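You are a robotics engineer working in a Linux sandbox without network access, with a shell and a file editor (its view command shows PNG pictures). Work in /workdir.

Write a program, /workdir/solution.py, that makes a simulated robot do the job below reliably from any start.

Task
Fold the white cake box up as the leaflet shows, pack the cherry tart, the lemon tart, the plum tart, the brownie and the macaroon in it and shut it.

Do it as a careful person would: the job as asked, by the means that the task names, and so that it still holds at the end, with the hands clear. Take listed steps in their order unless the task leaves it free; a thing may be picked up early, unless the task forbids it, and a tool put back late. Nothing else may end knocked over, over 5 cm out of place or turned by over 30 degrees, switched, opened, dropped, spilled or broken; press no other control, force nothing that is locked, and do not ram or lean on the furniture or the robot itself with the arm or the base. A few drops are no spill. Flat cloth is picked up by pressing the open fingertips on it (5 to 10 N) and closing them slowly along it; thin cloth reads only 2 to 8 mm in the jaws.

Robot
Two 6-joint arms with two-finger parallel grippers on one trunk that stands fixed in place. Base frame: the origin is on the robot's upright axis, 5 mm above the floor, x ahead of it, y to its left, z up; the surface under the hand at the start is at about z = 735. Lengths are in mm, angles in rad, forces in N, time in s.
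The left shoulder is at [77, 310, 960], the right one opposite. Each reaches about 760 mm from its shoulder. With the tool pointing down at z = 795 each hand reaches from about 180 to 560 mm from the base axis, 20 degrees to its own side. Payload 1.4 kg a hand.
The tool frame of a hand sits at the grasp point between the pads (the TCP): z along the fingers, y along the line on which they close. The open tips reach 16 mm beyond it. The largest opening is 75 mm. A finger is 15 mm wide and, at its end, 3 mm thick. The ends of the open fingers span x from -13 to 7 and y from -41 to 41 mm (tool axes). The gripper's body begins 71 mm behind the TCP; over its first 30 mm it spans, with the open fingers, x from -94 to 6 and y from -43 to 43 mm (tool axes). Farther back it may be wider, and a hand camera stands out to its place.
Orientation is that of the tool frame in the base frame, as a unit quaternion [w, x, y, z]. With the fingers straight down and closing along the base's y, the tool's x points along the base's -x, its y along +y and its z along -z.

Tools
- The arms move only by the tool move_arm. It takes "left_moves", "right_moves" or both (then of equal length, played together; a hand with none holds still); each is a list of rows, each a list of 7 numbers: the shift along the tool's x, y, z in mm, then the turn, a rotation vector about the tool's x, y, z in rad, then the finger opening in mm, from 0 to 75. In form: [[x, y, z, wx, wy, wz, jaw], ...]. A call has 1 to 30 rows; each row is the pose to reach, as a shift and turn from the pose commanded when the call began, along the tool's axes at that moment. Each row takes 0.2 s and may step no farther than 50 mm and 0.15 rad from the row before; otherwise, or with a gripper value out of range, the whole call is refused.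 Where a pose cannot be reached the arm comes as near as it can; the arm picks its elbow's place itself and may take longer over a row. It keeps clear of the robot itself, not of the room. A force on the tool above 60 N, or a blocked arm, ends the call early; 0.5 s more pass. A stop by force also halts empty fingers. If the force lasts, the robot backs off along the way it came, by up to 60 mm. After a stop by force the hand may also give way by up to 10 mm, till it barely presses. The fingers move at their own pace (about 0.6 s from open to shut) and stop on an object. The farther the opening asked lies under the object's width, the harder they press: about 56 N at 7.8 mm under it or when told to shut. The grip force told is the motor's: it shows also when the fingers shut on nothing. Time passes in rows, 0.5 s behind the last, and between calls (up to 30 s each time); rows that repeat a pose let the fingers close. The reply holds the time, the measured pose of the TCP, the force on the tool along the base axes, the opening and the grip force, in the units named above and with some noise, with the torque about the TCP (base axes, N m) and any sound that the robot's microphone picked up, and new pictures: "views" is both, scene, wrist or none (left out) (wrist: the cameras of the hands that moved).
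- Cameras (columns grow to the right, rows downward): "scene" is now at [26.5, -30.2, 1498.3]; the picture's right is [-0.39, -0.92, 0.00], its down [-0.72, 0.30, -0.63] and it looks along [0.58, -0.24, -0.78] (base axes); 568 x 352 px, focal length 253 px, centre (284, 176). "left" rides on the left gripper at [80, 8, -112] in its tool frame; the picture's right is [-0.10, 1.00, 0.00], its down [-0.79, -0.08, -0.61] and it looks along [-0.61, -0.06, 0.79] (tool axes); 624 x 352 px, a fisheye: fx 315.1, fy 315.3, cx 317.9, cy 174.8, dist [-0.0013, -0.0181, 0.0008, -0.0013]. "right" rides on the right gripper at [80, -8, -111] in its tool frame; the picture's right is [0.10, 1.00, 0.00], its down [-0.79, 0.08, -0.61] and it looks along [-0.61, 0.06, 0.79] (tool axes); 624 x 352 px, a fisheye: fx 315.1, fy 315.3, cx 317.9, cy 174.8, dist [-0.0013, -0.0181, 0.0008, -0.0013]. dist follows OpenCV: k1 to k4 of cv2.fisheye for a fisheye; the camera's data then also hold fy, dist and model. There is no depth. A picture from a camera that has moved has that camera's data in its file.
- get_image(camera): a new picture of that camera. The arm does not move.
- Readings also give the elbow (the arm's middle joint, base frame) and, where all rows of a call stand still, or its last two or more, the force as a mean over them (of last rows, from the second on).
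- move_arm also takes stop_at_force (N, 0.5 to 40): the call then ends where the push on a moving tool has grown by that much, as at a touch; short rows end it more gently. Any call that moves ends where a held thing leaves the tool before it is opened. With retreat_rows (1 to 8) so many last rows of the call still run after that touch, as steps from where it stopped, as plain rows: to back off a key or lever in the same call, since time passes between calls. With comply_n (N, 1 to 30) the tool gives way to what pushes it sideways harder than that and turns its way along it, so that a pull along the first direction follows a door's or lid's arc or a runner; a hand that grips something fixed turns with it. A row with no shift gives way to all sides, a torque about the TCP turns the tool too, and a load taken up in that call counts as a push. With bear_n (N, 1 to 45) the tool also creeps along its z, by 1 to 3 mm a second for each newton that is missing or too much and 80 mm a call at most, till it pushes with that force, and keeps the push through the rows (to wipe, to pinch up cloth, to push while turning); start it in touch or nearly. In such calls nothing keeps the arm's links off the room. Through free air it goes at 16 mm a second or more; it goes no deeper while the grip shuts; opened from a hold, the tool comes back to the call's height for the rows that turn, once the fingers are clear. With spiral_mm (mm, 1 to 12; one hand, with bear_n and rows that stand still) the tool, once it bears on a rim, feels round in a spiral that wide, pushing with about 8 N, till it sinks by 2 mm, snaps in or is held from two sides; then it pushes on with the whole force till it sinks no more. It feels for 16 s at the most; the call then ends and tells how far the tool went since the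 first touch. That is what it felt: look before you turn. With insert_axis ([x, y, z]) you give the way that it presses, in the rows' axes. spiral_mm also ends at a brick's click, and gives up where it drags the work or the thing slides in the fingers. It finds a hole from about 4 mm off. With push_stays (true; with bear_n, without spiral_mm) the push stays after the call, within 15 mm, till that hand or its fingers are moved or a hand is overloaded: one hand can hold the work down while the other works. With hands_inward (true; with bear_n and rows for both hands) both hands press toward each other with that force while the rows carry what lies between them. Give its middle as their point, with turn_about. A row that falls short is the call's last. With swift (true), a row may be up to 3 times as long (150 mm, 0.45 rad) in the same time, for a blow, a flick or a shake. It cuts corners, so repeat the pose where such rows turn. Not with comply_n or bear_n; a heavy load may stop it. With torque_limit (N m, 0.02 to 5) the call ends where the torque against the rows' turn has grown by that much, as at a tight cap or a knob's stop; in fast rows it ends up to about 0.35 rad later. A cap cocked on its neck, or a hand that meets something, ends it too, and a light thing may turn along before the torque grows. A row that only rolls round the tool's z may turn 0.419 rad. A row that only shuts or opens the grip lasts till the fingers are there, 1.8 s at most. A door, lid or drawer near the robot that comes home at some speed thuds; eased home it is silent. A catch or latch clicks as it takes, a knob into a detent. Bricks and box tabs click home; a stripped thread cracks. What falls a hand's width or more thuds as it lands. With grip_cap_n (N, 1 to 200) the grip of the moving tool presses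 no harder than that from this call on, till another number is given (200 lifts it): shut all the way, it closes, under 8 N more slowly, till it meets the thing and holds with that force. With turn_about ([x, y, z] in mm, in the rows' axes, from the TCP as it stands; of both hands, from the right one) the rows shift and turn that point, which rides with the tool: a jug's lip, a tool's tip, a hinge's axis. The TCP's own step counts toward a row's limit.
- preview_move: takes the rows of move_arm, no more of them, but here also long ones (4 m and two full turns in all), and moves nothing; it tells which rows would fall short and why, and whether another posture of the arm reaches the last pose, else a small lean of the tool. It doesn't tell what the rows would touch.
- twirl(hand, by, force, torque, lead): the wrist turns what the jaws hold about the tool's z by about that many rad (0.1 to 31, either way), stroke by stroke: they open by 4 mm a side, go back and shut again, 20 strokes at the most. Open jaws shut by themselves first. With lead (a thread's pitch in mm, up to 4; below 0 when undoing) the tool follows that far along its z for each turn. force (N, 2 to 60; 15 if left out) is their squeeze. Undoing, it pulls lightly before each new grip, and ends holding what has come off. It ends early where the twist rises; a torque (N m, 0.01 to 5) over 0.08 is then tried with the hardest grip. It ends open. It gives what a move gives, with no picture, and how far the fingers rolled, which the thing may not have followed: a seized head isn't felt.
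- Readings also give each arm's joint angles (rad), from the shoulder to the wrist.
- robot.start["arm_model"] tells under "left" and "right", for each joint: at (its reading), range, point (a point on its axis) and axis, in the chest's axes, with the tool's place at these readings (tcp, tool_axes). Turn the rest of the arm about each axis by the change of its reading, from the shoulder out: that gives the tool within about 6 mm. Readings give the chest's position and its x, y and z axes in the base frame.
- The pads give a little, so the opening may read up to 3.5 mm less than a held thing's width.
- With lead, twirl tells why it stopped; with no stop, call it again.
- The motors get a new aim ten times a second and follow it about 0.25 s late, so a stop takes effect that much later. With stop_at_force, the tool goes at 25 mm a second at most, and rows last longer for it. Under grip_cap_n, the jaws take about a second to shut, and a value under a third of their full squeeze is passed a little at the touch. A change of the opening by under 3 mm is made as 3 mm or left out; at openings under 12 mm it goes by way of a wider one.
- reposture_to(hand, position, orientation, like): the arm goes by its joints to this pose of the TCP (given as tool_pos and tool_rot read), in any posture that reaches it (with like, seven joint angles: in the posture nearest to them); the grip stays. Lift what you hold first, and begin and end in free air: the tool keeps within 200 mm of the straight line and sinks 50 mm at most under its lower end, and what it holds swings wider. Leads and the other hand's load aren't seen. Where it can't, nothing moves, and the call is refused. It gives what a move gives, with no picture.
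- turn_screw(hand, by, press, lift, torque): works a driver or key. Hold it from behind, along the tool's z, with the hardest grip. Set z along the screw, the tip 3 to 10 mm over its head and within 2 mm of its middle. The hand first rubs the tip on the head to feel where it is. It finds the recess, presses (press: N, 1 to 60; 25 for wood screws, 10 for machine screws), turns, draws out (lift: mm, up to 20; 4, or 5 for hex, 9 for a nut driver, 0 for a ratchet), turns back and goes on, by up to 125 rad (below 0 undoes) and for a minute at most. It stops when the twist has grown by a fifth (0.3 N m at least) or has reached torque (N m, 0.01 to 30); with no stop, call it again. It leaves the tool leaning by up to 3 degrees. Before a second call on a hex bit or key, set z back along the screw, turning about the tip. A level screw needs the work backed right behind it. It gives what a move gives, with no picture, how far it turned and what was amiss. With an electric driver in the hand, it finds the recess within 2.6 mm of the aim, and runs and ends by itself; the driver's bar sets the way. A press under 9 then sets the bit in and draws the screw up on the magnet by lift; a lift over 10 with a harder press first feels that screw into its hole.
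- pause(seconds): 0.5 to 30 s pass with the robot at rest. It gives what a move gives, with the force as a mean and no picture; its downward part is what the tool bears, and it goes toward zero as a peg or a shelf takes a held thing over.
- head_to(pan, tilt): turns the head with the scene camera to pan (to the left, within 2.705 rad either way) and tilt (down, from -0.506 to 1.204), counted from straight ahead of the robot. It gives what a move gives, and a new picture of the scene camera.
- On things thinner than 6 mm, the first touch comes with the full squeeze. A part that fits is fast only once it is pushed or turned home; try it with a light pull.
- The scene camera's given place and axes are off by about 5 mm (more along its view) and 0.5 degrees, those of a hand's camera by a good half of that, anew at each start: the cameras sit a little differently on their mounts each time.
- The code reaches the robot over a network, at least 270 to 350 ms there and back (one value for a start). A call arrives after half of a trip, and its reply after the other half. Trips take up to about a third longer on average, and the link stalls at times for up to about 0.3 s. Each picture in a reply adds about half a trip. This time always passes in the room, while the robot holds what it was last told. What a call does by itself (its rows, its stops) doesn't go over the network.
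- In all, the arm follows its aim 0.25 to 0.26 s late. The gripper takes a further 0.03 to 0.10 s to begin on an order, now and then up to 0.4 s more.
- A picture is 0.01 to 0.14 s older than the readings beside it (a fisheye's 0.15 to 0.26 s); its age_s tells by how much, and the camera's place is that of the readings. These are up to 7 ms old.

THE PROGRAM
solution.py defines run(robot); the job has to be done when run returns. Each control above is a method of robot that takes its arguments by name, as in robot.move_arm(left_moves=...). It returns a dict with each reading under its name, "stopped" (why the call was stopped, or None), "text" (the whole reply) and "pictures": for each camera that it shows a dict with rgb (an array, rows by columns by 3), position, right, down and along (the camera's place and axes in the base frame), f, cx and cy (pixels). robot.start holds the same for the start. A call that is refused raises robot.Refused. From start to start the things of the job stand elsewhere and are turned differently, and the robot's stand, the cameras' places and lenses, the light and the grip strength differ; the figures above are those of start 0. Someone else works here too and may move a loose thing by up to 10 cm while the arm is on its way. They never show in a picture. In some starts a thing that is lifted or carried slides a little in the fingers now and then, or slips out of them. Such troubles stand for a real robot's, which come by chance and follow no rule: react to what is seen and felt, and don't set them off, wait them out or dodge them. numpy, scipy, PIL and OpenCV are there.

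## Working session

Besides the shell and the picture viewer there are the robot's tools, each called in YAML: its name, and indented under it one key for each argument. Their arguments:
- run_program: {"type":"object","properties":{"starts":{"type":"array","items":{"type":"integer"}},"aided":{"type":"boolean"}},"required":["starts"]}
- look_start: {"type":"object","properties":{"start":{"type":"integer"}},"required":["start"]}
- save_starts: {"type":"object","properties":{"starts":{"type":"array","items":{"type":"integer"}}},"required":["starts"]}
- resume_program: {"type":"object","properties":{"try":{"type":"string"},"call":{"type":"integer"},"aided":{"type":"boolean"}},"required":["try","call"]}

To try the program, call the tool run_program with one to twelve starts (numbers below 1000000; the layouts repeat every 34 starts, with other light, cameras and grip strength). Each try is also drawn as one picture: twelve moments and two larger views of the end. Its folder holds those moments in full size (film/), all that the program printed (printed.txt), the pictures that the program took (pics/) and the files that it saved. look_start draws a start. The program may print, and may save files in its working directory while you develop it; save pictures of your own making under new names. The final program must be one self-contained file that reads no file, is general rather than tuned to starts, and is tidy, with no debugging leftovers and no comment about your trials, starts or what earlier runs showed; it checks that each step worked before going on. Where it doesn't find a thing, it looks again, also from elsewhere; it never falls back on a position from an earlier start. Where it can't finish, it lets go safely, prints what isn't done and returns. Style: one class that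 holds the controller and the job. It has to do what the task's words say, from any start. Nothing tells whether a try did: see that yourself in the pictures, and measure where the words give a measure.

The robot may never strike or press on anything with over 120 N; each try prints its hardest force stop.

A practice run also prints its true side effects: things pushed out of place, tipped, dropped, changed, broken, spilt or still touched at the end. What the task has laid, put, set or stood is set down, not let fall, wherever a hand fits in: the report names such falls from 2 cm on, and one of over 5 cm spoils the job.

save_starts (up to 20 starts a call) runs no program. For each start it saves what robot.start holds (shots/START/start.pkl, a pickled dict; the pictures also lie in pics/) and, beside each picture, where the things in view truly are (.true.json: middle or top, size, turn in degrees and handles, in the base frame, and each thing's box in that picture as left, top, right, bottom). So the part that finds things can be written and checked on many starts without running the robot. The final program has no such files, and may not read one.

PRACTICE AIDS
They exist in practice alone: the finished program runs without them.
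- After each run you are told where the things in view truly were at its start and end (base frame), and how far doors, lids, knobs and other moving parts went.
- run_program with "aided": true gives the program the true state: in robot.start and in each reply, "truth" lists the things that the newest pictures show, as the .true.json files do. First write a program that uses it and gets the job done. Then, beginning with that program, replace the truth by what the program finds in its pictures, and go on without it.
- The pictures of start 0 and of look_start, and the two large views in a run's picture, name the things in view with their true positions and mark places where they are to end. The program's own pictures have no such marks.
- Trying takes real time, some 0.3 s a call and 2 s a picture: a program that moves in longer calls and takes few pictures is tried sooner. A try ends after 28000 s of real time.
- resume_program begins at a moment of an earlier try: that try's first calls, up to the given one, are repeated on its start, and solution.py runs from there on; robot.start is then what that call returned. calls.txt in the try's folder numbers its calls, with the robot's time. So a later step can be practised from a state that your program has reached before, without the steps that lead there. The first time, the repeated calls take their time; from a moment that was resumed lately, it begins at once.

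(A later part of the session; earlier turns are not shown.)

```bash
cd /workdir/dev; python3 - <<'E'
def sub(p,a,b):
    t=open(p).read(); assert a in t,(p,a); open(p,'w').write(t.replace(a,b))
sub('p3_survey.py',"possible, found = (self.table > 20) &","possible, found = (np.minimum(self.table, self.free) > 20) &")
sub('p2_see.py',"+= 2. * (self.angle(name) > FLAT)","+= (9. if name == 'back' else 2.) * (self.angle(name) > FLAT)")
sub('p2_see.py',"if count.sum(1) @ [1, -.5] > tally.sum(1) @ [1, -.5]:","if count.sum(1) @ [1, -.5] > tally.sum(1) @ [1, -.5] and count[0].sum() > tally[0].sum() / 2:")
sub('p4_fold.py',"def hover(self, hand, make):","def hover(self, hand, make, views='both'):")
sub('p4_fold.py',"way.jaw, hold=2, views='both', grip=200))\n            if np","way.jaw, hold=2, views=views, grip=200))\n            if np")
sub('p7_shut.py',"self.lid_ways(rear)[0][0])","self.lid_ways(rear)[0][0], 'scene')")
E
cat > ed.py <<'E'
def sub(p,a,b):
    t=open(p).read(); assert t.count(a)==1,(p,a,t.count(a)); open(p,'w').write(t.replace(a,b))
E
./mk.sh; sed -i "s/if o=='WRONG'/if o!='ok'/" t_find.py; (timeout 550 python3 t_find.py '148*' 3 > /tmp/f1.txt &  timeout 550 python3 t_find.py '135*' 3 > /tmp/f2.txt; wait); cat /tmp/f1.txt /tmp/f2.txt | cut -c1-260
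```

```text
103 73 attempt/fold_ear/hover [13.2 91.4  0.1]
103 121 bend/approach/hover [ 33.4 -32.8  -0.3]
104 328 shut/bring_down/hover [-49.   22.9   0.3]
106 123 bend/approach/hover [ 14.6 -29.6  -0.1]
106 149 slide/slide/hover [87.9  5.5 -0.1]
106 171 slide/slide/hover [-20.4 -29.1  -0.1]
106 214 make_room/slide/slide [84.3 33.  -0.1]
106 255 work/attempt/pack [-6.4 51.2  0.2]
106 286 work/attempt/pack [-36.7  54.5   0.3]
106 348 shut/bring_down/hover [ 86.7 -43.7   0.1]
106 369 shut/bring_down/hover [-29.5  -5.3   0. ]
[(('flat', 2, 'lost'), 3), (('flat', 2, 'ok'), 26), (('lid', 1, 'lost'), 1), (('lid', 1, 'ok'), 9), (('lid', 2, 'WRONG'), 1), (('lid', 2, 'lost'), 3), (('lid', 2, 'ok'), 16), (('walls', 2, 'lost'), 3), (('walls', 2, 'ok'), 13)] 1.9026187324523927
18 215 make_room/slide/slide [-38.9 -90.7   0.1]
26 122 bend/approach/hover [43.8 34.2  0.1]
28 206 make_room/slide/slide [57.6 78.   0.3]
[(('flat', 2, 'lost'), 1), (('flat', 2, 'ok'), 16), (('lid', 1, 'ok'), 5), (('lid', 2, 'lost'), 2), (('lid', 2, 'ok'), 8), (('walls', 2, 'ok'), 6)] 2.3442801362589787
```

```bash
cd /workdir/dev; cat > t_.py <<'E'
from ov import *
from solution import *
for run,n in (('148_start106',255),('148_start106',149),('148_start103',73),('135_start28',206)):
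    L=load(runs(run)[0])
    s,r,e=at(L,n); view=[v for v in s.views(r['pictures']) if v[0]=='scene'][0]; print('true',s.x[PLACE]*[1,1,57.3],sample(s.free,cells(s.x[None,:2])[None]))
    s.x[:2]+=[30,40]
    print([(x[PLACE]*[1,1,57.3]).round().astype(int).tolist() for x in s.likely_states(view,s.x[5]+np.radians(np.arange(-45,46,3)),260)[:7]])
E
python3 t_.py; rm -f /tmp/*.png; python3 map.py 148_106:255
```

```text
true [432.1 -52.4 193. ] [[247.9]]
[[404, -56, 184], [384, -64, 196], [464, -96, 187], [460, -96, 190], [448, -44, 193], [536, -260, 205], [564, -244, 214]]
true [459.8 -72.5 194.5] [[224.3]]
[[492, 132, 183], [488, 132, 186], [504, 132, 177], [556, 120, 165], [512, 132, 174], [500, 128, 180], [364, 184, 189]]
true [ 424.1 -176.2  192.9] [[238.5]]
[[444, -264, 193], [336, 40, 211], [448, -292, 190], [444, -252, 196], [340, 44, 208], [448, -292, 187], [328, 32, 214]]
true [415.9 -75.4 184.8] [[222.5]]
[[300, 136, 170], [308, 136, 167], [296, 64, 173], [288, 56, 176], [288, -36, 185], [288, -32, 182], [288, 52, 179]]
```

View /tmp/a.png

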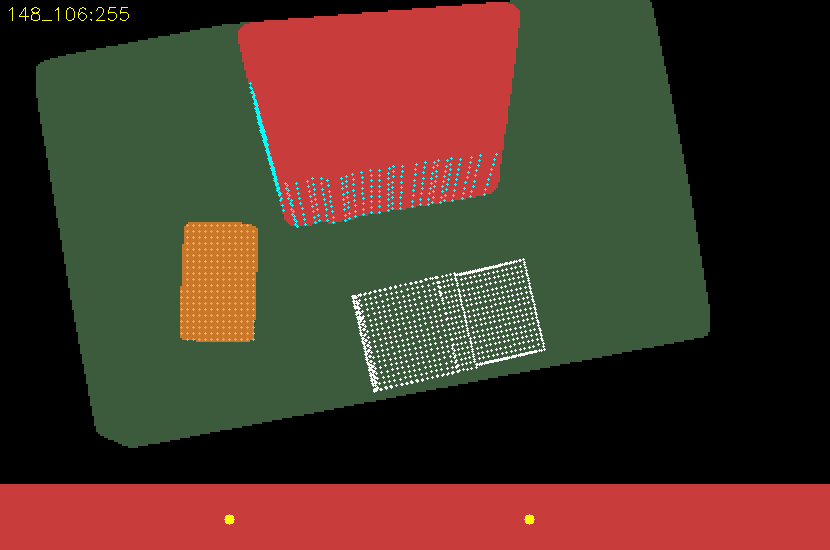

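```bash
cd /workdir/dev; python3 - <<'E'
from ed import sub
sub('p3_survey.py',"""            slope = -np.dstack(np.gradient(self.whiteness({'rgb': rgb}))) * shown[..., None]
""","""            slope = np.dstack(np.gradient(2 * np.log(rgb + 6) @ GREEN - self.whiteness({'rgb': rgb}))) * shown[..., None]
""")
sub('p3_survey.py',"""        red, green, blue = np.moveaxis(tint - np.median(tint[blank & shown], 0), 2, 0)
        greenness = green - .7 * red - .3 * blue
""","""        tint -= np.median(tint[blank & shown], 0)
        greenness = tint @ GREEN
""")
sub('p3_survey.py',"(red - green > .15)","(tint[..., 0] - tint[..., 1] > .15)")
sub('p0_head.py',"""'lemon tart': ('macaroon',)}
""","""'lemon tart': ('macaroon',)}

# Weights for the logarithms of red, green and blue that tell the green table from all else.
GREEN = np.array([-.7, 1, -.3], np.float32)
""")
E
./mk.sh; python3 t_.py; (timeout 550 python3 t_find.py '148*' 3 > /tmp/f1.txt &  timeout 550 python3 t_find.py '135*' 3 > /tmp/f2.txt; wait); cat /tmp/f1.txt /tmp/f2.txt | cut -c1-260
```

```text
true [432.1 -52.4 193. ] [[247.9]]
[[436, -48, 196], [432, -48, 193], [456, -92, 190], [460, -88, 187], [448, -44, 202], [448, -44, 199], [536, -260, 205]]
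true [459.8 -72.5 194.5] [[224.3]]
[[296, 136, 186], [480, 132, 183], [296, 112, 177], [556, 116, 165], [292, 136, 180], [560, 112, 171], [556, 116, 168]]
true [ 424.1 -176.2  192.9] [[238.5]]
[[452, -292, 193], [452, -292, 190], [444, -248, 196], [332, 44, 211], [448, -292, 187], [340, 44, 208], [448, -284, 184]]
true [415.9 -75.4 184.8] [[222.5]]
[[288, 120, 176], [288, -32, 185], [288, 52, 179], [292, -32, 182], [300, 164, 170], [292, 160, 173], [324, 56, 164]]
103 121 bend/approach/hover [ 33.4 -32.8  -0.3]
104 283 work/attempt/pack [79.9  8.1  0.2]
104 328 shut/bring_down/hover [-49.   22.9   0.3]
106 149 slide/slide/hover [87.9  5.5 -0.1]
[(('flat', 2, 'lost'), 1), (('flat', 2, 'ok'), 28), (('lid', 1, 'ok'), 10), (('lid', 2, 'lost'), 2), (('lid', 2, 'ok'), 18), (('walls', 2, 'lost'), 1), (('walls', 2, 'ok'), 15)] 2.0343472003936767
18 215 make_room/slide/slide [-38.9 -90.7   0.1]
26 122 bend/approach/hover [43.8 34.2  0.1]
28 206 make_room/slide/slide [57.6 78.   0.3]
[(('flat', 2, 'lost'), 1), (('flat', 2, 'ok'), 16), (('lid', 1, 'ok'), 5), (('lid', 2, 'lost'), 2), (('lid', 2, 'ok'), 8), (('walls', 2, 'ok'), 6)] 2.691919759700173
```

```bash
cd /workdir/dev; W=150 ./nt.sh 148_105; echo; W=150 ./nt.sh 148_108
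```

```text
 3 tips right True [1. -0.6 -0.7]
 3 see 0.98 moved [-6.8 2.5 -0.2] 
 7 tips left True [-0.4 -1.4 -2.3]
 8 FOLD ONE SIDE UP (sideL r+1/0/0) room 47 cpu 0
 17 level -2.3 P30 10,9,9,9,9,-11
 18 bend sideL plan 29 lift 48 0.0
 18 drift 23
 19 see 0.96 sideL=1 moved [-14.1 -3.5 -0.2] 
 26 level -2.3 P30* 10,9,9,9,9,-11
 27 bend sideL plan 30 lift 48 0.1
 28 see 0.96 sideL=1 moved [-6.1 -1. -0.6] 
 35 level -2.3 P33* 11,10,10,10,10,-5
 36 bend sideL plan 30 lift 57 22.5
 36 drift 30
 37 see 0.88 sideL=3 moved [-27.5 -4.7 0.1] 
 44 level -3.0 P39* 13,13,11,12,-7
 45 bend sideL plan 33 lift 64 15.4
 46 see 0.85 sideL=11 
 47 bend sideL plan 66 jaw 39 w 38 g 0.1
 48 see 0.83 sideL=20 moved [-11.8 -5. -0.4] 
 49 bend sideL plan 79 jaw 35 w 37 g 4.8
 50 see 0.79 sideL=24 moved [-26.8 -12. -0.6] 
 52 bend sideL plan 86 jaw 41 w 43 g 3.9
 53 see 0.71 sideL=36 moved [-10.9 -6. 0.2] 
 53 FAIL a flap springs back too far ['<lambda>:2100', 'fold_flap:1215']
 55 see 0.66 sideR=2 sideL=32 
 56 see 0.64 sideR=0 sideL=34 
 56 FAIL a fingertip has no room to draw a thing nearer ['make_room:2225', 'make_room:1683', 'drag:2229', 'drag:1641', 'draw:1609']
 58 see 0.65 sideR=0 sideL=30 ERR sideL 30/36
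 59 see 0.64 sideR=-0 sideL=34 
 59 FAIL a fingertip has no room to draw a thing nearer ['make_room:2225', 'make_room:1683', 'drag:2229', 'drag:1641', 'draw:1609']
 61 see 0.66 sideR=0 sideL=30 ERR sideL 30/36
 62 see 0.63 sideR=-0 sideL=34 
 62 FAIL a fingertip has no room to draw a thing nearer ['make_room:2225', 'make_room:1683', 'drag:2229', 'drag:1641', 'draw:1609']
 63 END t 218 cpu 18

 3 tips right True [2.2 -1.4 -2.1]
 3 see 0.97 moved [6.1 2.9 0.1] 
 6 tips left True [-7. -1.9 6.8]
 10 see 0.97 moved [33.4 -16.4 -0.1] 
 10 DRAG [475.6 -117.1 190.6] -> [470.3 -114. 190.4]
 10 FAIL the arms do not reach ['make_room:2225', 'make_room:1688']
 12 see 0.94 sideR=-0 sideL=0 
 13 see 0.98 sideR=2 sideL=-0 
 15 see 0.99 moved [31.8 0.2 0. ] 
 15 DRAG [470.1 -114.4 190.6] -> [462. -113.8 190.6]
 15 FAIL the arms do not reach ['make_room:2225', 'make_room:1688']
 17 see 0.97 sideR=-0 sideL=0 
 18 see 0.98 sideR=-0 sideL=1 
 20 see 0.98 moved [22.1 0.5 -0.1] 
 20 DRAG [462.7 -114.3 190.5] -> [459.6 -115.5 190.8]
 20 FAIL the arms do not reach ['make_room:2225', 'make_room:1688']
 23 see 0.95 sideR=-0 sideL=0 
 24 see 0.98 sideR=1 sideL=-0 
 28 see 0.98 moved [22. -0. -0.1] 
 28 DRAG [459.9 -114.3 190.7] -> [457.3 -115. 190.8]
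 28 FOLD ONE SIDE UP (sideR r+1/25/22) room 1 cpu 1
 37 level -3.0 P30 10,9,8,8,1
 38 bend sideR plan 29 lift 49 0.0
 39 see 0.97 sideR=0 
 45 level -3.0 P30 9,9,9,7,-7
 46 bend sideR plan 29 lift 48 0.0
 47 see 0.96 sideR=1 
 53 level -3.0 P39 12,12,10,10,2
 54 bend sideR plan 30 lift 53 14.7
 55 see 0.96 sideR=7 
 60 level -3.7 P30 10,9,7,0
 61 bend sideR plan 36 lift 48 9.1
 61 drift -13
 62 see 0.95 sideR=9 
 63 bend sideR plan 64 jaw 40 w 39 g 1.2
 63 drift -15
 64 see 0.95 sideR=19 
 66 !! stopped in row 1 (right hand): the held thing left the tool; the commanded bend
 67 bend sideR plan 78 jaw 35 w 34 g 0.1
 67 drift -15
 68 see 0.92 sideR=29 
 70 bend sideR plan 163 jaw 11 w 10 g 0.1
 71 see 0.95 sideR=12 
 82 level -2.0 P30 14,15,13,12,13,12,11,10,10,9
 83 bend sideR plan 40 lift 45 0.1
 84 see 0.94 sideR=11 
 85 !! stopped in row 11 (right hand): the force on the tool passed its limit at 6 prise
 85 FAIL a move ended early (stopped in row 11 (right hand): the force on the tool passed its limit at 61 N (the readin ['<lambda>:2100', 'fold_flap:1
 89 END t 307 cpu 16
```

```bash
cd /workdir/dev; cat e_pr.py; echo ---; cat fl.py; echo ---; python3 fl.py 148 | cut -c1-230; ls
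```

```text
def exp(s):
    FOLDS.update(top=(135,15,15),wing=(165,9,9),flap=(112,9,9),side=(163,72,72))
    all_=s.steps
    s.steps=lambda:[st for i,st in enumerate(all_()) if i in (0,1,6,9,10,11)]
    s.work()
---
"""fl.py RUN: flap steps, compact"""
import sys,glob,re
for d in sorted(glob.glob('/workdir/runs/'+sys.argv[1].replace('_','_start')+'*')):
    print(d[-3:]); out=''
    for l in open(d+'/notes.txt'):
        m=re.match(r' *(\d+) [A-Z]{3,} .*?(\S+) room',l)
        if m or 'END' in l:
            if '>' in out: print(out[:230])
            out=m and f' {m[1]} {m[2]}'; name=None
        m=re.search(r'level (\S+) P(\S+) (\S+)',l)
        if m: M=m[3].split(','); out+=f' ({m[1]}P{m[2]})'.replace('P30','').replace('-3.0','').replace('-2.3','')
        m=re.search(r'drift (\S+)',l)
        if m: out+='d'+m[1]
        m=re.search(r'lift (\d+)\S* (\d+)',l)
        if m: out+=f'w{m[1]}g{m[2]}'
        m=re.search(r'bend (\w+) plan',l)
        if m:
            if not name: out=m[1]+out
            name=m[1]
        m=out and name and re.search('see.* '+name+r'=(-?\d+)',l)
        if m: out+='>'+m[1]
---
100
sideR 7 r-1/0/0) ()w62g16>11>29d-13>75>92
sideL 32 r+1/0/0) ()w63g17>11>29>76>83>85
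top 90 r+1/0/0 (P24)w52g9>11>17>24>31>35>65
front 111 r+1/0/0>13>20>36
front 118 l+1/45/0)>90
wingR 140 r-1/0/0 ()w62g17>17>61>95
wingL 155 r-1/0/0 ()w61g16>9>37>92
flap 170 r-1/0/0 ()w64g17>14>60
101
sideR 15 r+1/0/12) ()w62g17>7 ()w58g17>11>29>79>86
sideL 41 r+1/50/0) (-1.6)w65g18>10>26>44>80>86
top 116 r+1/0/0 (P24)w59g10>12>20>26>33>63
front 135 r+1/0/0>10>26>41
front 146 l+1/-45/24)>89
wingR 171 r+1/25/0 ()w59g17>15d-12>39>95
wingL 186 r+1/0/0 ()w62g16>15>41>91
flap 203 r-1/0/0 (-4.4)w60g17>14>64
102
sideR 11 r+1/0/0) ()w62g18>9>26>41>79>83>85
sideL 38 r+1/0/0) ()w63g18>10>26>46>78>84
top 107 r+1/0/0 (P24)w60g8>12>18>22>30>28>35>68
front 131 r+1/0/0>14>30
front 135 l+1/-45/24)>92
wingR 165 r+1/0/0 ()w62g20>10>41>90
wingL 181 r+1/0/0 ()w54g16>17>38>90
flap 197 r-1/0/0 (-3.7)w61g18>13>58
103
sideR 10 r+1/-50/0) ()w61g20>9>30>77>82>83
sideL 35 r+1/0/0) ()w64g18>10>31>77>83>84
top 94 r+1/0/0 (P24)w62g8>14>21>28>36>67
front 114 r+1/0/0>11>20>37
front 120 l+1/45/0)>89
wingR 141 r+1/25/0 ()w62g19>7 ()w56g18>23d-22>48>95
wingL 165 r-1/0/0 ()w62g19>9>43>92
flap 180 r-1/0/0 (-4.4)w60g19>13>43>60
104
sideL 7 r+1/0/0) ()w63g17>10>31>76>82>84>84
sideR 38 r+1/0/0) ()w63g17>10>31>76>83>84
top 94 r+1/0/0 (P24)w60g4>13>22>29>37>71
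front 113 r+1/0/0>12>30
front 117 l+1/45/0)>48>46
front 130 l+1/45/0)>87
wingR 151 r+1/0/0 (-1.6)w63g17>11>39>91
wingL 173 r-1/-25/0 (-3.7)w61g16>12>39>92
flap 186 r-1/0/0 ()w61g17>13>42>58
105
sideL 8 r+1/0/0) ()w48g0d23>1 (*)w48g0>1 (P33*)w57g22d30>3 (P39*)w64g15>11>20>24>36>32>34
106
sideR 7 r+1/-50/22) ()w64g19>6 ()w64g19>12>34>78>82>85
sideL 42 r+1/50/0) ()w64g19>10>32>76>82>83
top 102 r+1/0/22 (P24)w60g5>13>18>26>36>67
front 122 r+1/0/12>13>27
front 127 l+1/45/0)>92
wingR 152 r-1/25/22 ()w62g17>18d-16>52>92
wingL 174 r+1/0/0 ()w63g17>15>40>40
wingL 194 r-1/0/0>93
flap 198 r-1/0/0 (-3.7)w63g21>14>46>58
107
sideR 8 r-1/0/0) ()w62g20>9>28>45>78>92
sideL 29 r-1/50/0) (-1.6)w62g18>9>30>76>85
top 91 r+1/0/0 (-3.7P24)w57g10>13>19>28>31>42>69
front 111 r+1/0/0>11>19>36
front 117 l+1/45/0)>89>88
wingR 161 r-1/25/0 ()w57g20>14>40>92
wingL 175 r-1/0/0 ()w62g20>9>40>93
flap 191 r-1/0/0 (-3.7)w58g19>11>40>59
108
sideR 28 r+1/25/22) ()w49g0>0 ()w48g0>1 (P39)w53g14>7 (-3.7)w48g9d-13>9d-15>19d-15>29>12 (-2.0)w45g0>11
109
sideR 12 r-1/0/0) ()w62g20>9>30>78>85
sideL 36 r+1/0/0) ()w58g12>9>23>37>78>83>84
top 100 r+1/0/0 (P24)w53g7>10>17>23>35>69
front 119 r+1/0/0>16>33
front 127 l+1/45/0)>51>50
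front 143 l+1/-45/24)>91
wingR 161 r+1/0/0 (-1.6)w63g17>12>36>94
wingL 177 r+1/0/0 ()w58g13>14>39>92
flap 194 r-1/0/0 (-3.7)w61g13>14>62
110
sideR 8 r+1/0/12) ()w62g18>7 ()w61g18>11>32>78>82>84
sideL 39 r-1/50/22) (-4.4)w64g16>10>29>78>83>84
top 101 r+1/0/0 (P24)w61g4>12>20>28>42>71
front 121 r+1/0/0>15>23>34
front 131 l+1/-45/24)>90
wingR 151 r+1/25/0 ()w62g18>8>40>94
wingL 167 r+1/0/0 ()w61g17>14>42d13>86>97
flap 187 r-1/0/0 (-3.7)w60g17>16>44>58
111
sideL 12 r-1/-50/22) ()w60g20>8 ()w59g18>13>33>78>86
sideR 42 r+1/-25/22) ()w62g19>5 ()w60g19>11>34>81>84
top 111 r+1/0/0 (P24)w59g8>11>20>28>38>65
front 130 r+1/0/0>12>26>39
front 142 l+1/-45/24)>90
wingR 170 r-1/25/22 (-3.7)w60g18>15>61>95
wingL 189 r+1/0/0 ()w57g14>14>38d12>90
flap 204 r-1/0/0 (-4.4)w62g20>16>62
an1.py
an2.py
an3.py
an4.py
an5.py
an6.py
an7.py
an8.py
an_arms.py
base0.py
bx.py
cam.py
dbg.py
e_dent.py
e_ear.py
e_grip.py
e_l0.py
e_l1.py
e_part.py
e_pr.py
e_roll.py
e_shut.py
e_sq.py
e_x.py
earsim.py
ed.py
en.py
er.py
exp.py
exp1.py
exp_arms.py
exp_click.py
exp_horn.py
exp_lift.py
exp_lift2.py
exp_pack.py
exp_roll.py
exp_shut.py
exp_stroke.py
exp_stroke2.py
exp_tuck.py
fake.py
fk.sh
fl.py
gr.py
gs.py
gv.py
jt.py
kin.py
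lib.py
logs.py
lp.py
ls.py
ls2.py
mac.py
map.py
mk.sh
mont.py
mv.py
nt.sh
old
old_p1.txt
ortho.py
ov.py
p0_head.py
p1_arm.py
p2_see.py
p3_survey.py
p4_fold.py
p5_plan.py
p6_pack.py
p7_shut.py
p8_job.py
part.sh
pd.py
pd2.py
pd3.py
pr.py
pt.py
reach.py
rl.py
sm.sh
sq.sh
st_bend.py
st_first.py
t_.py
t_col.py
t_drag.py
t_far.py
t_find.py
t_first.py
t_like.py
t_near.py
t_pack.py
t_roll.py
t_roll2.py
t_see.py
t_shut.py
t_tex.py
tab.py
tab2.py
tips.py
tk.py
tp.py
tr.py
truetip.py
vis.py
zoom.py
```

```bash
cd /workdir/dev; cat > e_mu.py <<'E'
def exp(s):
    h='right'; hold=Hold(h,0,0,0,0)
    hold=s.roomiest([Hold(h,0,0,hd,p) for p in (0,12) for hd in (0,180,90,-90)],lambda o:s.room(h,[s.holding(o,0,30)],s.obstacles(box=False)))[1]
    s.hold_down(hold)
    for cap in (3,5,7,9,11,14,17,20,25,30):
        r=s.move(right=[s.holding(hold,0,30)._replace(jaw=40.)],hold=6,grip=cap)
        s.say('cap',cap,r['right_gripper_width'],r['right_grasp_force'],r['right_ft_force'])
        if r['right_gripper_width']<45: break
    s.lift_off(h)
    name,stance=s.side_stance(max)[1]
    old=s.move
    def move(*a,**k):
        if k.get('speed')==20:
            ways=k.pop(h)
            for i in range(0,len(ways),3):
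                r=old(right=ways[i:i+3],views='scene',**k); rep(s,h,name,name)
            return r
        return old(*a,**k)
    s.move=move
    _,at=s.prise(name,stance,0); s.see(s.unbend(h,at,65),name,highest=30)
E
./mk.sh dev/e_mu.py runs/148_start105 8
```

```text
(no output)
```

resume_program:
  try: "148_start105"
  call: 8
  aided: true

```text
start 105: the program ran to its end; ended at 103 s after 28 calls; force stops 0; side effects: none; picture: runs/150_start105/film.png
truly, at the start (base frame, mm): white cake box middle [359.0, -301.0, 733.0], turned -158.0 degrees; cherry tart middle [356.0, 164.0, 754.0], turned 152.0 degrees; white cake box inside top [360.0, -302.0, 734.0], turned -158.0 degrees; lemon tart middle [426.0, 126.0, 754.0], turned -171.0 degrees; plum tart middle [496.0, 88.0, 754.0], turned -134.0 degrees; brownie middle [352.0, 82.0, 755.0], turned 160.0 degrees; macaroon middle [431.0, 39.0, 756.0], turned 152.0 degrees; white cake box wall top middle [310.0, -179.0, 733.0], turned to 0.0 degrees (shut 90.0, open 0.0); white cake box inner wall middle [301.0, -158.0, 733.0], turned to 0.0 degrees (shut 90.0, open 0.0); white cake box front wall middle [319.0, -202.0, 733.0], turned to -0.1 degrees (shut 90.0, open 0.0); white cake box right front ear middle [210.0, -244.0, 733.0], turned to -0.0 degrees (shut 90.0, open 0.0); white cake box right side middle [251.0, -345.0, 733.0], turned to -0.0 degrees (shut 90.0, open 0.0); white cake box left front ear middle [426.0, -156.0, 733.0], turned to -0.0 degrees (shut 90.0, open 0.0); white cake box left side middle [468.0, -257.0, 733.0], turned to -0.0 degrees (shut 90.0, open 0.0); white cake box back wall middle [400.0, -400.0, 733.0], turned to -0.0 degrees (shut 90.0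, open 0.0); white cake box right back ear middle [291.0, -444.0, 733.0], turned to 0.0 degrees (shut 90.0, open 0.0)
truly, at the end (base frame, mm): white cake box middle [344.0, -299.0, 733.0], turned -158.0 degrees; cherry tart middle [356.0, 164.0, 754.0], turned 152.0 degrees; white cake box inside top [344.0, -301.0, 734.0], turned -158.0 degrees; lemon tart middle [426.0, 126.0, 754.0], turned -171.0 degrees; plum tart middle [496.0, 88.0, 754.0], turned -134.0 degrees; brownie middle [352.0, 82.0, 755.0], turned 160.0 degrees; macaroon middle [431.0, 39.0, 756.0], turned 152.0 degrees; white cake box left side middle [452.0, -256.0, 733.0], turned to 0.0 degrees (shut 90.0, open 0.0); white cake box wall top middle [295.0, -177.0, 733.0], turned to -0.0 degrees (shut 90.0, open 0.0); white cake box inner wall middle [286.0, -156.0, 733.0], turned to -0.0 degrees (shut 90.0, open 0.0); white cake box front wall middle [304.0, -199.0, 733.0], turned to 0.1 degrees (shut 90.0, open 0.0); white cake box left back ear middle [492.0, -355.0, 733.0], turned to 0.1 degrees (shut 90.0, open 0.0); white cake box left front ear middle [412.0, -155.0, 733.0], turned to 0.1 degrees (shut 90.0, open 0.0); white cake box right front ear middle [195.0, -242.0, 733.0], turned to 0.1 degrees (shut 90.0, open 0.0); white cake box back wall middle [384.0, -399.0, 733.0], turned to 0.0 degrees (shut 90.0, open 0.0); white cake box right side middle [235.0, -343.0, 733.0], turned to 0.1 degrees (shut 90.0, open 0.0)
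truly, parts that move: white cake box wall top turns from 90 (shut) to 0 (open) degrees: 0 at the start, 0 to 0 on the way, -0 at the end; white cake box inner wall turns from 90 (shut) to 0 (open) degrees: 0 at the start, 0 to 0 on the way, -0 at the end; white cake box front wall turns from 90 (shut) to 0 (open) degrees: -0.1 at the start, -0.1 to 0.1 on the way, 0.1 at the end; white cake box right front ear turns from 90 (shut) to 0 (open) degrees: -0 at the start, -0 to 0.1 on the way, 0.1 at the end; white cake box right side turns from 90 (shut) to 0 (open) degrees: -0 at the start, -0 to 0.1 on the way, 0.1 at the end; white cake box left front ear turns from 90 (shut) to 0 (open) degrees: -0 at the start, -0 to 0.1 on the way, 0.1 at the end; white cake box left side turns from 90 (shut) to 0 (open) degrees: -0 at the start, -0 to 7.3 on the way, 0 at the end; white cake box back wall turns from 90 (shut) to 0 (open) degrees: -0 at the start, -0 to -0 on the way, 0 at the end
```

```bash
cd /workdir/dev; W=200 ./nt.sh 150_105; ./mk.sh dev/e_mu.py runs/148_start108 28
```

```text
 11 cap 3 72.9 5.0 [0.7, 0.3, 29.7]
 12 cap 5 72.8 5.4 [2.6, 1.1, 30.2]
 13 cap 7 72.8 4.6 [1.5, 1.0, 29.2]
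 14 cap 9 69.9 5.7 [0.0, 0.7, 30.5]
 15 cap 11 67.8 11.3 [0.5, -0.1, 30.7]
 16 cap 14 67.7 9.7 [1.7, 0.5, 29.7]
 17 cap 17 52.7 7.4 [2.4, 0.3, 31.5]
 18 cap 20 42.0 12.5 [2.0, -0.7, 28.2]
 21 see 0.99 moved [-1.8 3.8 0.2] 
 27 level -3.0 P30 10,10,9,9,-2
 28 [[-21, -4], [43, -7]] -3 F [0. 3. 29.] w 62.6 g 16.4 [0] [362.0, -293.0, 733.0] 0 
 29 [[-24, -6], [41, -10]] -4 F [2. 4. 30.] w 62.6 g 20.8 [0] [361.0, -293.0, 733.0] 0 
 30 [[-25, -4], [39, -7]] -3 F [1. 6. 29.] w 62.6 g 20.9 [0] [359.0, -293.0, 733.0] 0 
 31 [[-29, -4], [35, -7]] -3 F [1. 5. 29.] w 61.4 g 21.1 [0] [354.0, -294.0, 733.0] 0 
 32 [[-29, -4], [35, -6]] -2 F [0. 5. 30.] w 61.4 g 20.3 [2] [354.0, -294.0, 733.0] 0 
 33 [[-29, -4], [34, -4]] 0 F [-1. 5. 28.] w 61.2 g 19.9 [4] [354.0, -294.0, 733.0] 0 
 34 [[-29, -3], [34, -2]] 2 F [-1. 6. 30.] w 61.0 g 19.2 [7] [354.0, -294.0, 733.0] 0 
 35 [[-39, -6], [12, 4]] 11 F [-0. 4. 28.] w 50.2 g 0.0 [0] [347.0, -298.0, 733.0] 0 
 35 bend sideL plan 29 lift 50 0.0
 35 drift 17
 36 see 0.97 sideL=1 moved [-12.6 -3.1 -0.5] 
 36 END t 103 cpu 1
```

resume_program:
  try: "148_start108"
  call: 28
  aided: true

```text
start 108: the program ran to its end; ended at 140 s after 0 calls; force stops 0; side effects: none; picture: runs/151_start108/film.png
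truly, at the start (base frame, mm): white cake box middle [469.0, -120.0, 745.0], turned -170.0 degrees; cherry tart middle [451.0, 229.0, 767.0], turned -153.0 degrees; white cake box inside top [469.0, -121.0, 747.0], turned -170.0 degrees; lemon tart middle [523.0, 265.0, 767.0], turned -116.0 degrees; plum tart middle [595.0, 300.0, 767.0], turned -79.0 degrees; brownie middle [516.0, 178.0, 768.0], turned -145.0 degrees; macaroon middle [597.0, 218.0, 768.0], turned -153.0 degrees; white cake box right front ear middle [335.0, -33.0, 745.0], turned to 0.0 degrees (shut 90.0, open 0.0); white cake box right side middle [354.0, -140.0, 745.0], turned to 0.0 degrees (shut 90.0, open 0.0); white cake box wall top middle [446.0, 9.0, 745.0], turned to -0.0 degrees (shut 90.0, open 0.0); white cake box front wall middle [450.0, -14.0, 745.0], turned to -0.0 degrees (shut 90.0, open 0.0); white cake box inner wall middle [442.0, 32.0, 745.0], turned to 0.0 degrees (shut 90.0, open 0.0); white cake box right back ear middle [373.0, -245.0, 745.0], turned to 0.0 degrees (shut 90.0, open 0.0); white cake box back wall middle [488.0, -225.0, 745.0], turned to -0.0 degrees (shut 90.0, open 0.0); white cake box left front ear middle [565.0, 8.0, 745.0], turned to 0.0 degrees (shut 90.0, open 0.0); white cake box left side middle [584.0, -99.0, 745.0], turned to 0.0 degrees (shut 90.0, open 0.0)
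truly, at the end (base frame, mm): white cake box middle [451.0, -116.0, 746.0], turned -170.0 degrees; cherry tart middle [451.0, 229.0, 767.0], turned -153.0 degrees; white cake box inside top [451.0, -118.0, 747.0], turned -170.0 degrees; lemon tart middle [523.0, 265.0, 767.0], turned -116.0 degrees; plum tart middle [595.0, 300.0, 767.0], turned -79.0 degrees; brownie middle [516.0, 178.0, 768.0], turned -145.0 degrees; white cake box back wall middle [470.0, -222.0, 746.0], turned to 0.0 degrees (shut 90.0, open 0.0); white cake box right side middle [336.0, -137.0, 746.0], turned to 0.0 degrees (shut 90.0, open 0.0); white cake box right back ear middle [355.0, -242.0, 746.0], turned to 0.0 degrees (shut 90.0, open 0.0); white cake box left side middle [567.0, -96.0, 746.0], turned to 0.1 degrees (shut 90.0, open 0.0); white cake box left back ear middle [585.0, -201.0, 746.0], turned to 0.1 degrees (shut 90.0, open 0.0); white cake box front wall middle [432.0, -11.0, 746.0], turned to 0.0 degrees (shut 90.0, open 0.0); white cake box lid middle [488.0, -322.0, 746.0], turned to -0.0 degrees (shut 90.0, open 0.0); white cake box wall top middle [428.0, 13.0, 746.0], turned to -0.0 degrees (shut 90.0, open 0.0); white cake box right front ear middle [317.0, -29.0, 746.0], turned to 0.0 degrees (shut 90.0, open 0.0); white cake box right lid wing middle [382.0, -344.0, 746.0], turned to 0.0 degrees (shut 90.0, open 0.0)
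truly, parts that move: white cake box right front ear turns from 90 (shut) to 0 (open) degrees: 0 at the start, 0 to 0 on the way, 0 at the end; white cake box right side turns from 90 (shut) to 0 (open) degrees: 0 at the start, 0 to 0 on the way, 0 at the end; white cake box wall top turns from 90 (shut) to 0 (open) degrees: -0 at the start, -0 to -0 on the way, -0 at the end; white cake box front wall turns from 90 (shut) to 0 (open) degrees: -0 at the start, -0 to -0 on the way, 0 at the end; white cake box inner wall turns from 90 (shut) to 0 (open) degrees: 0 at the start, 0 to 0 on the way, -0 at the end; white cake box right back ear turns from 90 (shut) to 0 (open) degrees: 0 at the start, 0 to 0 on the way, 0 at the end; white cake box back wall turns from 90 (shut) to 0 (open) degrees: -0 at the start, -0 to -0 on the way, 0 at the end; white cake box left front ear turns from 90 (shut) to 0 (open) degrees: 0 at the start, 0 to 0 on the way, 0 at the end
```

```bash
cd /workdir/dev; W=200 ./nt.sh 151_108; ./mk.sh dev/e_mu.py runs/148_start100 7
```

```text
 28 EXC Trouble('there is no clear way for the right hand') ['hold_down:1238', 'hover:1076', 'travel:614', 'route:609']
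 28 END t 139 cpu 1
```

resume_program:
  try: "148_start100"
  call: 7
  aided: true

```text
start 100: the program ran to its end; ended at 41 s after 1 calls; force stops 0; side effects: none; picture: runs/152_start100/film.png
truly, at the start (base frame, mm): white cake box middle [437.0, -156.0, 745.0], turned -154.0 degrees; cherry tart middle [516.0, 118.0, 767.0], turned 8.0 degrees; white cake box inside top [438.0, -157.0, 747.0], turned -154.0 degrees; lemon tart middle [436.0, 108.0, 767.0], turned 45.0 degrees; plum tart middle [357.0, 97.0, 767.0], turned 82.0 degrees; brownie middle [471.0, 187.0, 768.0], turned 16.0 degrees; macaroon middle [381.0, 176.0, 768.0], turned 8.0 degrees; white cake box right front ear middle [284.0, -110.0, 745.0], turned to 0.0 degrees (shut 90.0, open 0.0); white cake box right side middle [332.0, -208.0, 745.0], turned to 0.0 degrees (shut 90.0, open 0.0); cooling board middle [431.0, 144.0, 750.0], turned 98.0 degrees; white cake box front wall middle [389.0, -59.0, 745.0], turned to -0.0 degrees (shut 90.0, open 0.0); white cake box wall top middle [379.0, -38.0, 745.0], turned to -0.0 degrees (shut 90.0, open 0.0); white cake box inner wall middle [368.0, -17.0, 745.0], turned to 0.0 degrees (shut 90.0, open 0.0); white cake box right back ear middle [380.0, -303.0, 745.0], turned to 0.0 degrees (shut 90.0, open 0.0); white cake box left front ear middle [493.0, -6.0, 745.0], turned to 0.0 degrees (shut 90.0, open 0.0); white cake box back wall middle [485.0, -252.0, 745.0], turned to -0.0 degrees (shut 90.0, open 0.0)
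truly, at the end (base frame, mm): white cake box middle [437.0, -156.0, 745.0], turned -154.0 degrees; cherry tart middle [516.0, 118.0, 767.0], turned 8.0 degrees; white cake box inside top [438.0, -157.0, 747.0], turned -154.0 degrees; lemon tart middle [436.0, 108.0, 767.0], turned 45.0 degrees; plum tart middle [357.0, 97.0, 767.0], turned 82.0 degrees; macaroon middle [381.0, 176.0, 768.0], turned 8.0 degrees; white cake box front wall middle [389.0, -59.0, 745.0], turned to -0.0 degrees (shut 90.0, open 0.0); white cake box wall top middle [379.0, -38.0, 745.0], turned to -0.0 degrees (shut 90.0, open 0.0); white cake box inner wall middle [368.0, -17.0, 745.0], turned to 0.0 degrees (shut 90.0, open 0.0); white cake box right front ear middle [284.0, -110.0, 745.0], turned to 0.0 degrees (shut 90.0, open 0.0); white cake box right side middle [332.0, -208.0, 745.0], turned to 0.0 degrees (shut 90.0, open 0.0); white cake box left front ear middle [493.0, -6.0, 745.0], turned to 0.0 degrees (shut 90.0, open 0.0); white cake box left side middle [542.0, -103.0, 745.0], turned to 0.0 degrees (shut 90.0, open 0.0); cooling board middle [431.0, 144.0, 750.0], turned 98.0 degrees; white cake box right back ear middle [380.0, -303.0, 745.0], turned to 0.0 degrees (shut 90.0, open 0.0); white cake box back wall middle [485.0, -252.0, 745.0], turned to -0.0 degrees (shut 90.0, open 0.0)
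truly, parts that move: white cake box right front ear turns from 90 (shut) to 0 (open) degrees: 0 at the start, 0 to 0 on the way, 0 at the end; white cake box right side turns from 90 (shut) to 0 (open) degrees: 0 at the start, 0 to 0 on the way, 0 at the end; white cake box front wall turns from 90 (shut) to 0 (open) degrees: -0 at the start, -0 to -0 on the way, -0 at the end; white cake box wall top turns from 90 (shut) to 0 (open) degrees: -0 at the start, -0 to -0 on the way, -0 at the end; white cake box inner wall turns from 90 (shut) to 0 (open) degrees: 0 at the start, 0 to 0 on the way, 0 at the end; white cake box right back ear turns from 90 (shut) to 0 (open) degrees: 0 at the start, 0 to 0 on the way, 0 at the end; white cake box left front ear turns from 90 (shut) to 0 (open) degrees: 0 at the start, 0 to 0 on the way, 0 at the end; white cake box back wall turns from 90 (shut) to 0 (open) degrees: -0 at the start, -0 to -0 on the way, -0 at the end
```

```bash
cd /workdir/dev; W=200 ./nt.sh 152_100; ./mk.sh
```

```text
 8 !! right hand out of reach, approached as far as the arm can: row 17 (row 17: the arm would meet the other arm; short by 22.0 mm and 0.017 rad) hover
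 8 EXC Trouble('a move ended early (out of reach)') ['hold_down:1238', 'hover:1076', 'travel:614', 'move:483']
 8 END t 40 cpu 0
```

```bash
cd /workdir/dev; cat > e_mu.py <<'E'
def exp(s):
    h='right'; s.park('left')
    name,stance=s.side_stance(max)[1]
    old=s.move
    def show(r):
        F=inverse(s.crease(name)); T=F@s.tool(h); w=r[h+'_gripper_width']; a,b=sorted(apply(T,TIP+[[0,w/2,0],[0,-w/2,0]])[:,1:].tolist()); al=s.truth[name]['now']
        s.say(f"in {a[0]:.1f} {a[1]:.1f} dz {b[1]-a[1]:.1f} slip {b[1]-a[1]+3-41*np.sin(np.radians(al)):.1f} a {al} w {w} g {r[h+'_grasp_force']}",(F[:3,:3]@r[h+'_ft_force']).round(),(F[:3,:3]@r[h+'_moment']).round(2),s.truth['white cake box']['tilt'])
    def move(*a,**k):
        if k.get('speed')==20:
            ways=k.pop(h); rows=s.rows(h,ways,20)
            for part in [rows[:7],rows[7:13],rows[13:18]]+[[w] for w in rows[18:]]:
                show(old(right=part,views='scene',**k))
            return s.reading
        return old(*a,**k)
    s.move=move
    _,at=s.prise(name,stance,0); s.see(s.unbend(h,at,65),name,highest=30)
E
./mk.sh dev/e_mu.py runs/148_start105 8
```

```text
(no output)
```

resume_program:
  try: "148_start105"
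  call: 8
  aided: true

```text
start 105: the program ran to its end; ended at 86 s after 24 calls; force stops 0; side effects: none; picture: runs/153_start105/film.png
truly, at the start (base frame, mm): white cake box middle [359.0, -301.0, 733.0], turned -158.0 degrees; cherry tart middle [356.0, 164.0, 754.0], turned 152.0 degrees; white cake box inside top [360.0, -302.0, 734.0], turned -158.0 degrees; lemon tart middle [426.0, 126.0, 754.0], turned -171.0 degrees; plum tart middle [496.0, 88.0, 754.0], turned -134.0 degrees; brownie middle [352.0, 82.0, 755.0], turned 160.0 degrees; macaroon middle [431.0, 39.0, 756.0], turned 152.0 degrees; white cake box wall top middle [310.0, -179.0, 733.0], turned to 0.0 degrees (shut 90.0, open 0.0); white cake box inner wall middle [301.0, -158.0, 733.0], turned to 0.0 degrees (shut 90.0, open 0.0); white cake box front wall middle [319.0, -202.0, 733.0], turned to -0.1 degrees (shut 90.0, open 0.0); white cake box right front ear middle [210.0, -244.0, 733.0], turned to -0.0 degrees (shut 90.0, open 0.0); white cake box right side middle [251.0, -345.0, 733.0], turned to -0.0 degrees (shut 90.0, open 0.0); white cake box left front ear middle [426.0, -156.0, 733.0], turned to -0.0 degrees (shut 90.0, open 0.0); white cake box left side middle [468.0, -257.0, 733.0], turned to -0.0 degrees (shut 90.0, open 0.0); white cake box back wall middle [400.0, -400.0, 733.0], turned to -0.0 degrees (shut 90.0, open 0.0); white cake box right back ear middle [291.0, -444.0, 733.0], turned to 0.0 degrees (shut 90.0, open 0.0)
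truly, at the end (base frame, mm): white cake box middle [345.0, -303.0, 733.0], turned -158.0 degrees; cherry tart middle [356.0, 164.0, 754.0], turned 152.0 degrees; white cake box inside top [346.0, -305.0, 734.0], turned -158.0 degrees; lemon tart middle [426.0, 126.0, 754.0], turned -171.0 degrees; plum tart middle [496.0, 88.0, 754.0], turned -134.0 degrees; brownie middle [352.0, 82.0, 755.0], turned 160.0 degrees; macaroon middle [431.0, 39.0, 756.0], turned 152.0 degrees; white cake box left side middle [454.0, -260.0, 733.0], turned to 0.1 degrees (shut 90.0, open 0.0); white cake box left back ear middle [494.0, -359.0, 733.0], turned to 0.1 degrees (shut 90.0, open 0.0); white cake box left front ear middle [414.0, -159.0, 733.0], turned to 0.0 degrees (shut 90.0, open 0.0); white cake box back wall middle [385.0, -403.0, 733.0], turned to -0.0 degrees (shut 90.0, open 0.0); white cake box front wall middle [306.0, -203.0, 733.0], turned to 0.0 degrees (shut 90.0, open 0.0); white cake box wall top middle [297.0, -181.0, 733.0], turned to -0.0 degrees (shut 90.0, open 0.0); white cake box inner wall middle [288.0, -160.0, 733.0], turned to -0.0 degrees (shut 90.0, open 0.0); white cake box left lid wing middle [524.0, -460.0, 733.0], turned to 0.0 degrees (shut 90.0, open 0.0); white cake box right side middle [237.0, -347.0, 733.0], turned to 0.0 degrees (shut 90.0, open 0.0)
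truly, parts that move: white cake box wall top turns from 90 (shut) to 0 (open) degrees: 0 at the start, 0 to 0 on the way, -0 at the end; white cake box inner wall turns from 90 (shut) to 0 (open) degrees: 0 at the start, 0 to 0 on the way, -0 at the end; white cake box front wall turns from 90 (shut) to 0 (open) degrees: -0.1 at the start, -0.1 to 0 on the way, 0 at the end; white cake box right front ear turns from 90 (shut) to 0 (open) degrees: -0 at the start, -0 to -0 on the way, -0 at the end; white cake box right side turns from 90 (shut) to 0 (open) degrees: -0 at the start, -0 to -0 on the way, 0 at the end; white cake box left front ear turns from 90 (shut) to 0 (open) degrees: -0 at the start, -0 to -0 on the way, 0 at the end; white cake box left side turns from 90 (shut) to 0 (open) degrees: -0 at the start, -0 to 14.8 on the way, 0.1 at the end; white cake box back wall turns from 90 (shut) to 0 (open) degrees: -0 at the start, -0 to -0 on the way, -0 at the end
```

```bash
cd /workdir/dev; W=200 ./nt.sh 153_105; ./mk.sh
```

```text
 17 level -2.3 P30 10,9,9,8,10,-9
 18 in -26.5 -3.9 dz -3.6 slip -0.6 a 0.0 w 64.8 g 20.9 [2. 4. 29.] [-0.9 0.2 0.1] 0
 19 in -33.6 -3.7 dz -2.9 slip -0.6 a 0.9 w 64.8 g 19.9 [2. 7. 30.] [-1.2 0.2 0.1] 0
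 20 in -34.9 -3.5 dz -1.1 slip -0.8 a 3.8 w 64.4 g 19.1 [0. 6. 30.] [-1.2 0.1 -0.1] 0
 21 in -35.2 -3.3 dz -0.2 slip -0.7 a 4.9 w 64.4 g 19.0 [-0. 5. 30.] [-1.1 -0. -0.1] 0
 22 in -35.1 -3.4 dz 0.3 slip -0.7 a 5.6 w 64.4 g 18.7 [1. 7. 31.] [-1.2 0.1 -0.1] 0
 23 in -35.6 -3.7 dz 1.1 slip -0.7 a 6.8 w 64.3 g 18.8 [0. 5. 29.] [-1.2 -0. -0. ] 0
 24 in -37.0 -4.2 dz 1.9 slip -0.8 a 8.0 w 64.3 g 17.7 [-0. 6. 29.] [-1.2 0. -0.1] 0
 25 in -41.5 -4.7 dz 3.1 slip -0.4 a 9.0 w 63.1 g 20.1 [0. 5. 31.] [-1.1 0. -0.1] 0
 26 in -41.5 -4.6 dz 4.1 slip -0.4 a 10.6 w 62.7 g 19.9 [1. 5. 30.] [-1.1 0.1 0.1] 0
 27 in -42.2 -5.1 dz 5.7 slip -0.5 a 13.0 w 62.6 g 18.3 [-1. 6. 29.] [-1.2 0. -0. ] 0
 28 in -43.3 -5.6 dz 6.9 slip -0.6 a 14.8 w 62.6 g 17.9 [0. 7. 29.] [-1.1 0. -0. ] 0
 29 in -43.2 -5.8 dz 5.8 slip 8.7 a 0.1 w 48.6 g 0.0 [1. 3. 29.] [-0.8 -0. -0.1] 0
 30 in -43.7 -6.3 dz 6.8 slip 9.7 a 0.1 w 48.6 g 0.2 [1. 3. 30.] [-0.8 0. 0.1] 0
 31 in -44.1 -6.2 dz 7.6 slip 10.5 a 0.1 w 48.6 g 0.1 [0. 5. 31.] [-0.8 -0. -0.1] 0
 31 bend sideL plan 29 lift 49 0.1
 31 drift 23
 32 see 0.97 sideL=0 moved [-12.9 -2.3 -0.3] 
 32 END t 86 cpu 1
```

```bash
cd /workdir/dev; cat > t_.py <<'E'
from ov import *
from solution import *
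L=load(runs(sys.argv[1].replace('_','_start'))[0]); name=sys.argv[2]; h='right'
s0=at(L,int(sys.argv[3]))[0]; F=inverse(s0.crease(name))
for n in range(int(sys.argv[3]),int(sys.argv[4])+1):
    s,r,e=at(L,n)
    if h+'_gripper_width' not in r: continue
    T=F@s.tool(h); G=F@s.goal[h].pose; w=r[h+'_gripper_width']; f=lambda T,w:np.array(sorted(apply(T,TIP+[[0,w/2,0],[0,-w/2,0]])[:,1:].tolist())).round().astype(int).tolist()
    print(n,e['tag'].split('/')[-1],f(T,w),round(np.degrees(np.arctan2(T[1,2],-T[2,2]))),'goal',f(G,s.goal[h].jaw),round(np.degrees(np.arctan2(G[1,2],-G[2,2]))),'F',(F[:3,:3]@r[h+'_ft_force']).round(),'crease',round((F@s.crease(name))[1,3]),'a',s.truth[name]['now'],'g',r[h+'_grasp_force'],s.joints(h).round(2))
E
cp t_.py sk.py; python3 sk.py 148_105 sideL 46 53;  python3 sk.py 148_108 sideR 62 71; python3 sk.py 148_108 sideR 84 85; rm -f /tmp/*.png; python3 map.py 148_105:53 148_108:84
```

```text
46 unbend [[-29, 68], [46, 68]] 0 goal [[-28, 68], [47, 68]] 0 F [-0. -3. -1.] crease 0 a 10.0 g 0.0 [-0.   0.5  1.9  0.7  1.6  1.2]
47 bend [[-31, -2], [2, 17]] 29 goal [[-20, 9], [13, 30]] 32 F [ 2.  2. 16.] crease 0 a 18.3 g 0.1 [-0.2  0.4  2.6 -0.3  1.3  1.1]
48 unbend [[-25, 68], [49, 68]] 0 goal [[-28, 68], [47, 68]] 0 F [-1. -2. -1.] crease -13 a 18.3 g 0.0 [-0.   0.5  1.9  0.7  1.6  1.2]
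49 bend [[-44, -1], [-12, 17]] 30 goal [[-35, 9], [-6, 28]] 32 F [-0.  4. 20.] crease -13 a 47.5 g 4.8 [-0.2  0.4  2.6 -0.4  1.3  1. ]
50 unbend [[-41, 68], [34, 67]] 0 goal [[-42, 68], [33, 68]] 0 F [ 2.  4. -0.] crease -42 a 23.8 g 0.0 [-0.1  0.5  1.9  0.7  1.6  1.2]
51 hover [[-72, 60], [3, 60]] 0 goal [[-73, 61], [2, 61]] 0 F [ 1.  1. -1.] crease -42 a 23.8 g 0.0 [-0.1  0.4  2.1  0.6  1.6  1.1]
52 bend [[-73, -1], [-36, 21]] 31 goal [[-69, 7], [-34, 29]] 32 F [ 0.  2. 22.] crease -42 a 68.2 g 3.9 [-0.3  0.4  2.7 -0.4  1.3  1. ]
53 unbend [[-72, 67], [3, 68]] 0 goal [[-72, 68], [3, 68]] 0 F [ 0.  1. -2.] crease -54 a 35.7 g 0.1 [-0.1  0.4  2.1  0.7  1.6  1.1]
62 unbend [[-25, 70], [50, 70]] 0 goal [[-27, 70], [48, 70]] 0 F [-0.  1.  0.] crease 0 a 10.0 g 0.0 [ 0.5  0.4  2.   0.7  1.2 -1.2]
63 bend [[-5, 5], [27, 28]] 36 goal [[-21, 11], [12, 32]] 32 F [ 2.  5. 28.] crease 0 a 44.2 g 1.2 [ 0.4  1.1  1.2  1.4  1.1 -1.4]
64 unbend [[-26, 69], [48, 69]] 0 goal [[-28, 70], [47, 70]] 0 F [ 0. -1. -1.] crease 0 a 19.8 g 0.1 [ 0.5  0.4  2.   0.7  1.2 -1.2]
65 bend [[-5, 5], [24, 26]] 36 goal [[-23, 11], [6, 29]] 32 F [ 3.  1. 25.] crease 0 a 60.4 g 4.1 [ 0.4  1.1  1.1  1.5  1.1 -1.4]
66 bend [[7, 15], [34, 37]] 39 goal [[7, 15], [34, 37]] 39 F [ 2. -1.  2.] crease 0 a 30.2 g 0.0 [ 0.4  1.1  1.1  1.5  1.  -1.3]
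67 bend [[-7, 4], [21, 23]] 36 goal [[-23, 11], [6, 29]] 32 F [ 1.  9. 25.] crease 0 a 30.2 g 0.1 [ 0.4  1.1  1.1  1.5  1.1 -1.4]
68 unbend [[-36, 62], [38, 58]] -3 goal [[-30, 70], [45, 70]] 0 F [ 0. -1. -0.] crease -2 a 29.3 g 0.1 [ 0.5  0.4  2.   0.6  1.2 -1.3]
69 bend [[-44, 3], [-35, 9]] 31 goal [[-36, 6], [-27, 12]] 32 F [-0.  5. 28.] crease -2 a 12.8 g 0.1 [ 0.4  1.2  0.9  1.5  1.1 -1.4]
70 bend [[-44, 3], [-36, 8]] 31 goal [[-36, 6], [-27, 12]] 32 F [ 0. -1. 29.] crease -2 a 12.8 g 0.1 [ 0.4  1.2  0.9  1.5  1.1 -1.4]
71 unbend [[-43, 61], [32, 56]] -3 goal [[-35, 70], [40, 70]] 0 F [ 0. -0. -1.] crease -4 a 12.6 g 0.1 [ 0.5  0.4  2.   0.6  1.2 -1.3]
84 unbend [[-36, 61], [39, 57]] -3 goal [[-27, 70], [48, 70]] 0 F [ 0. -1. -1.] crease 0 a 10.6 g 0.0 [ 0.5  0.4  2.   0.6  1.2 -1.3]
85 prise [[-37, 13], [37, 6]] -6 goal [[-37, 13], [37, 6]] -6 F [-0. -1.  3.] crease 0 a 2.6 g 0.1 [ 0.5  0.5  2.1  0.3  1.2 -1.2]
```

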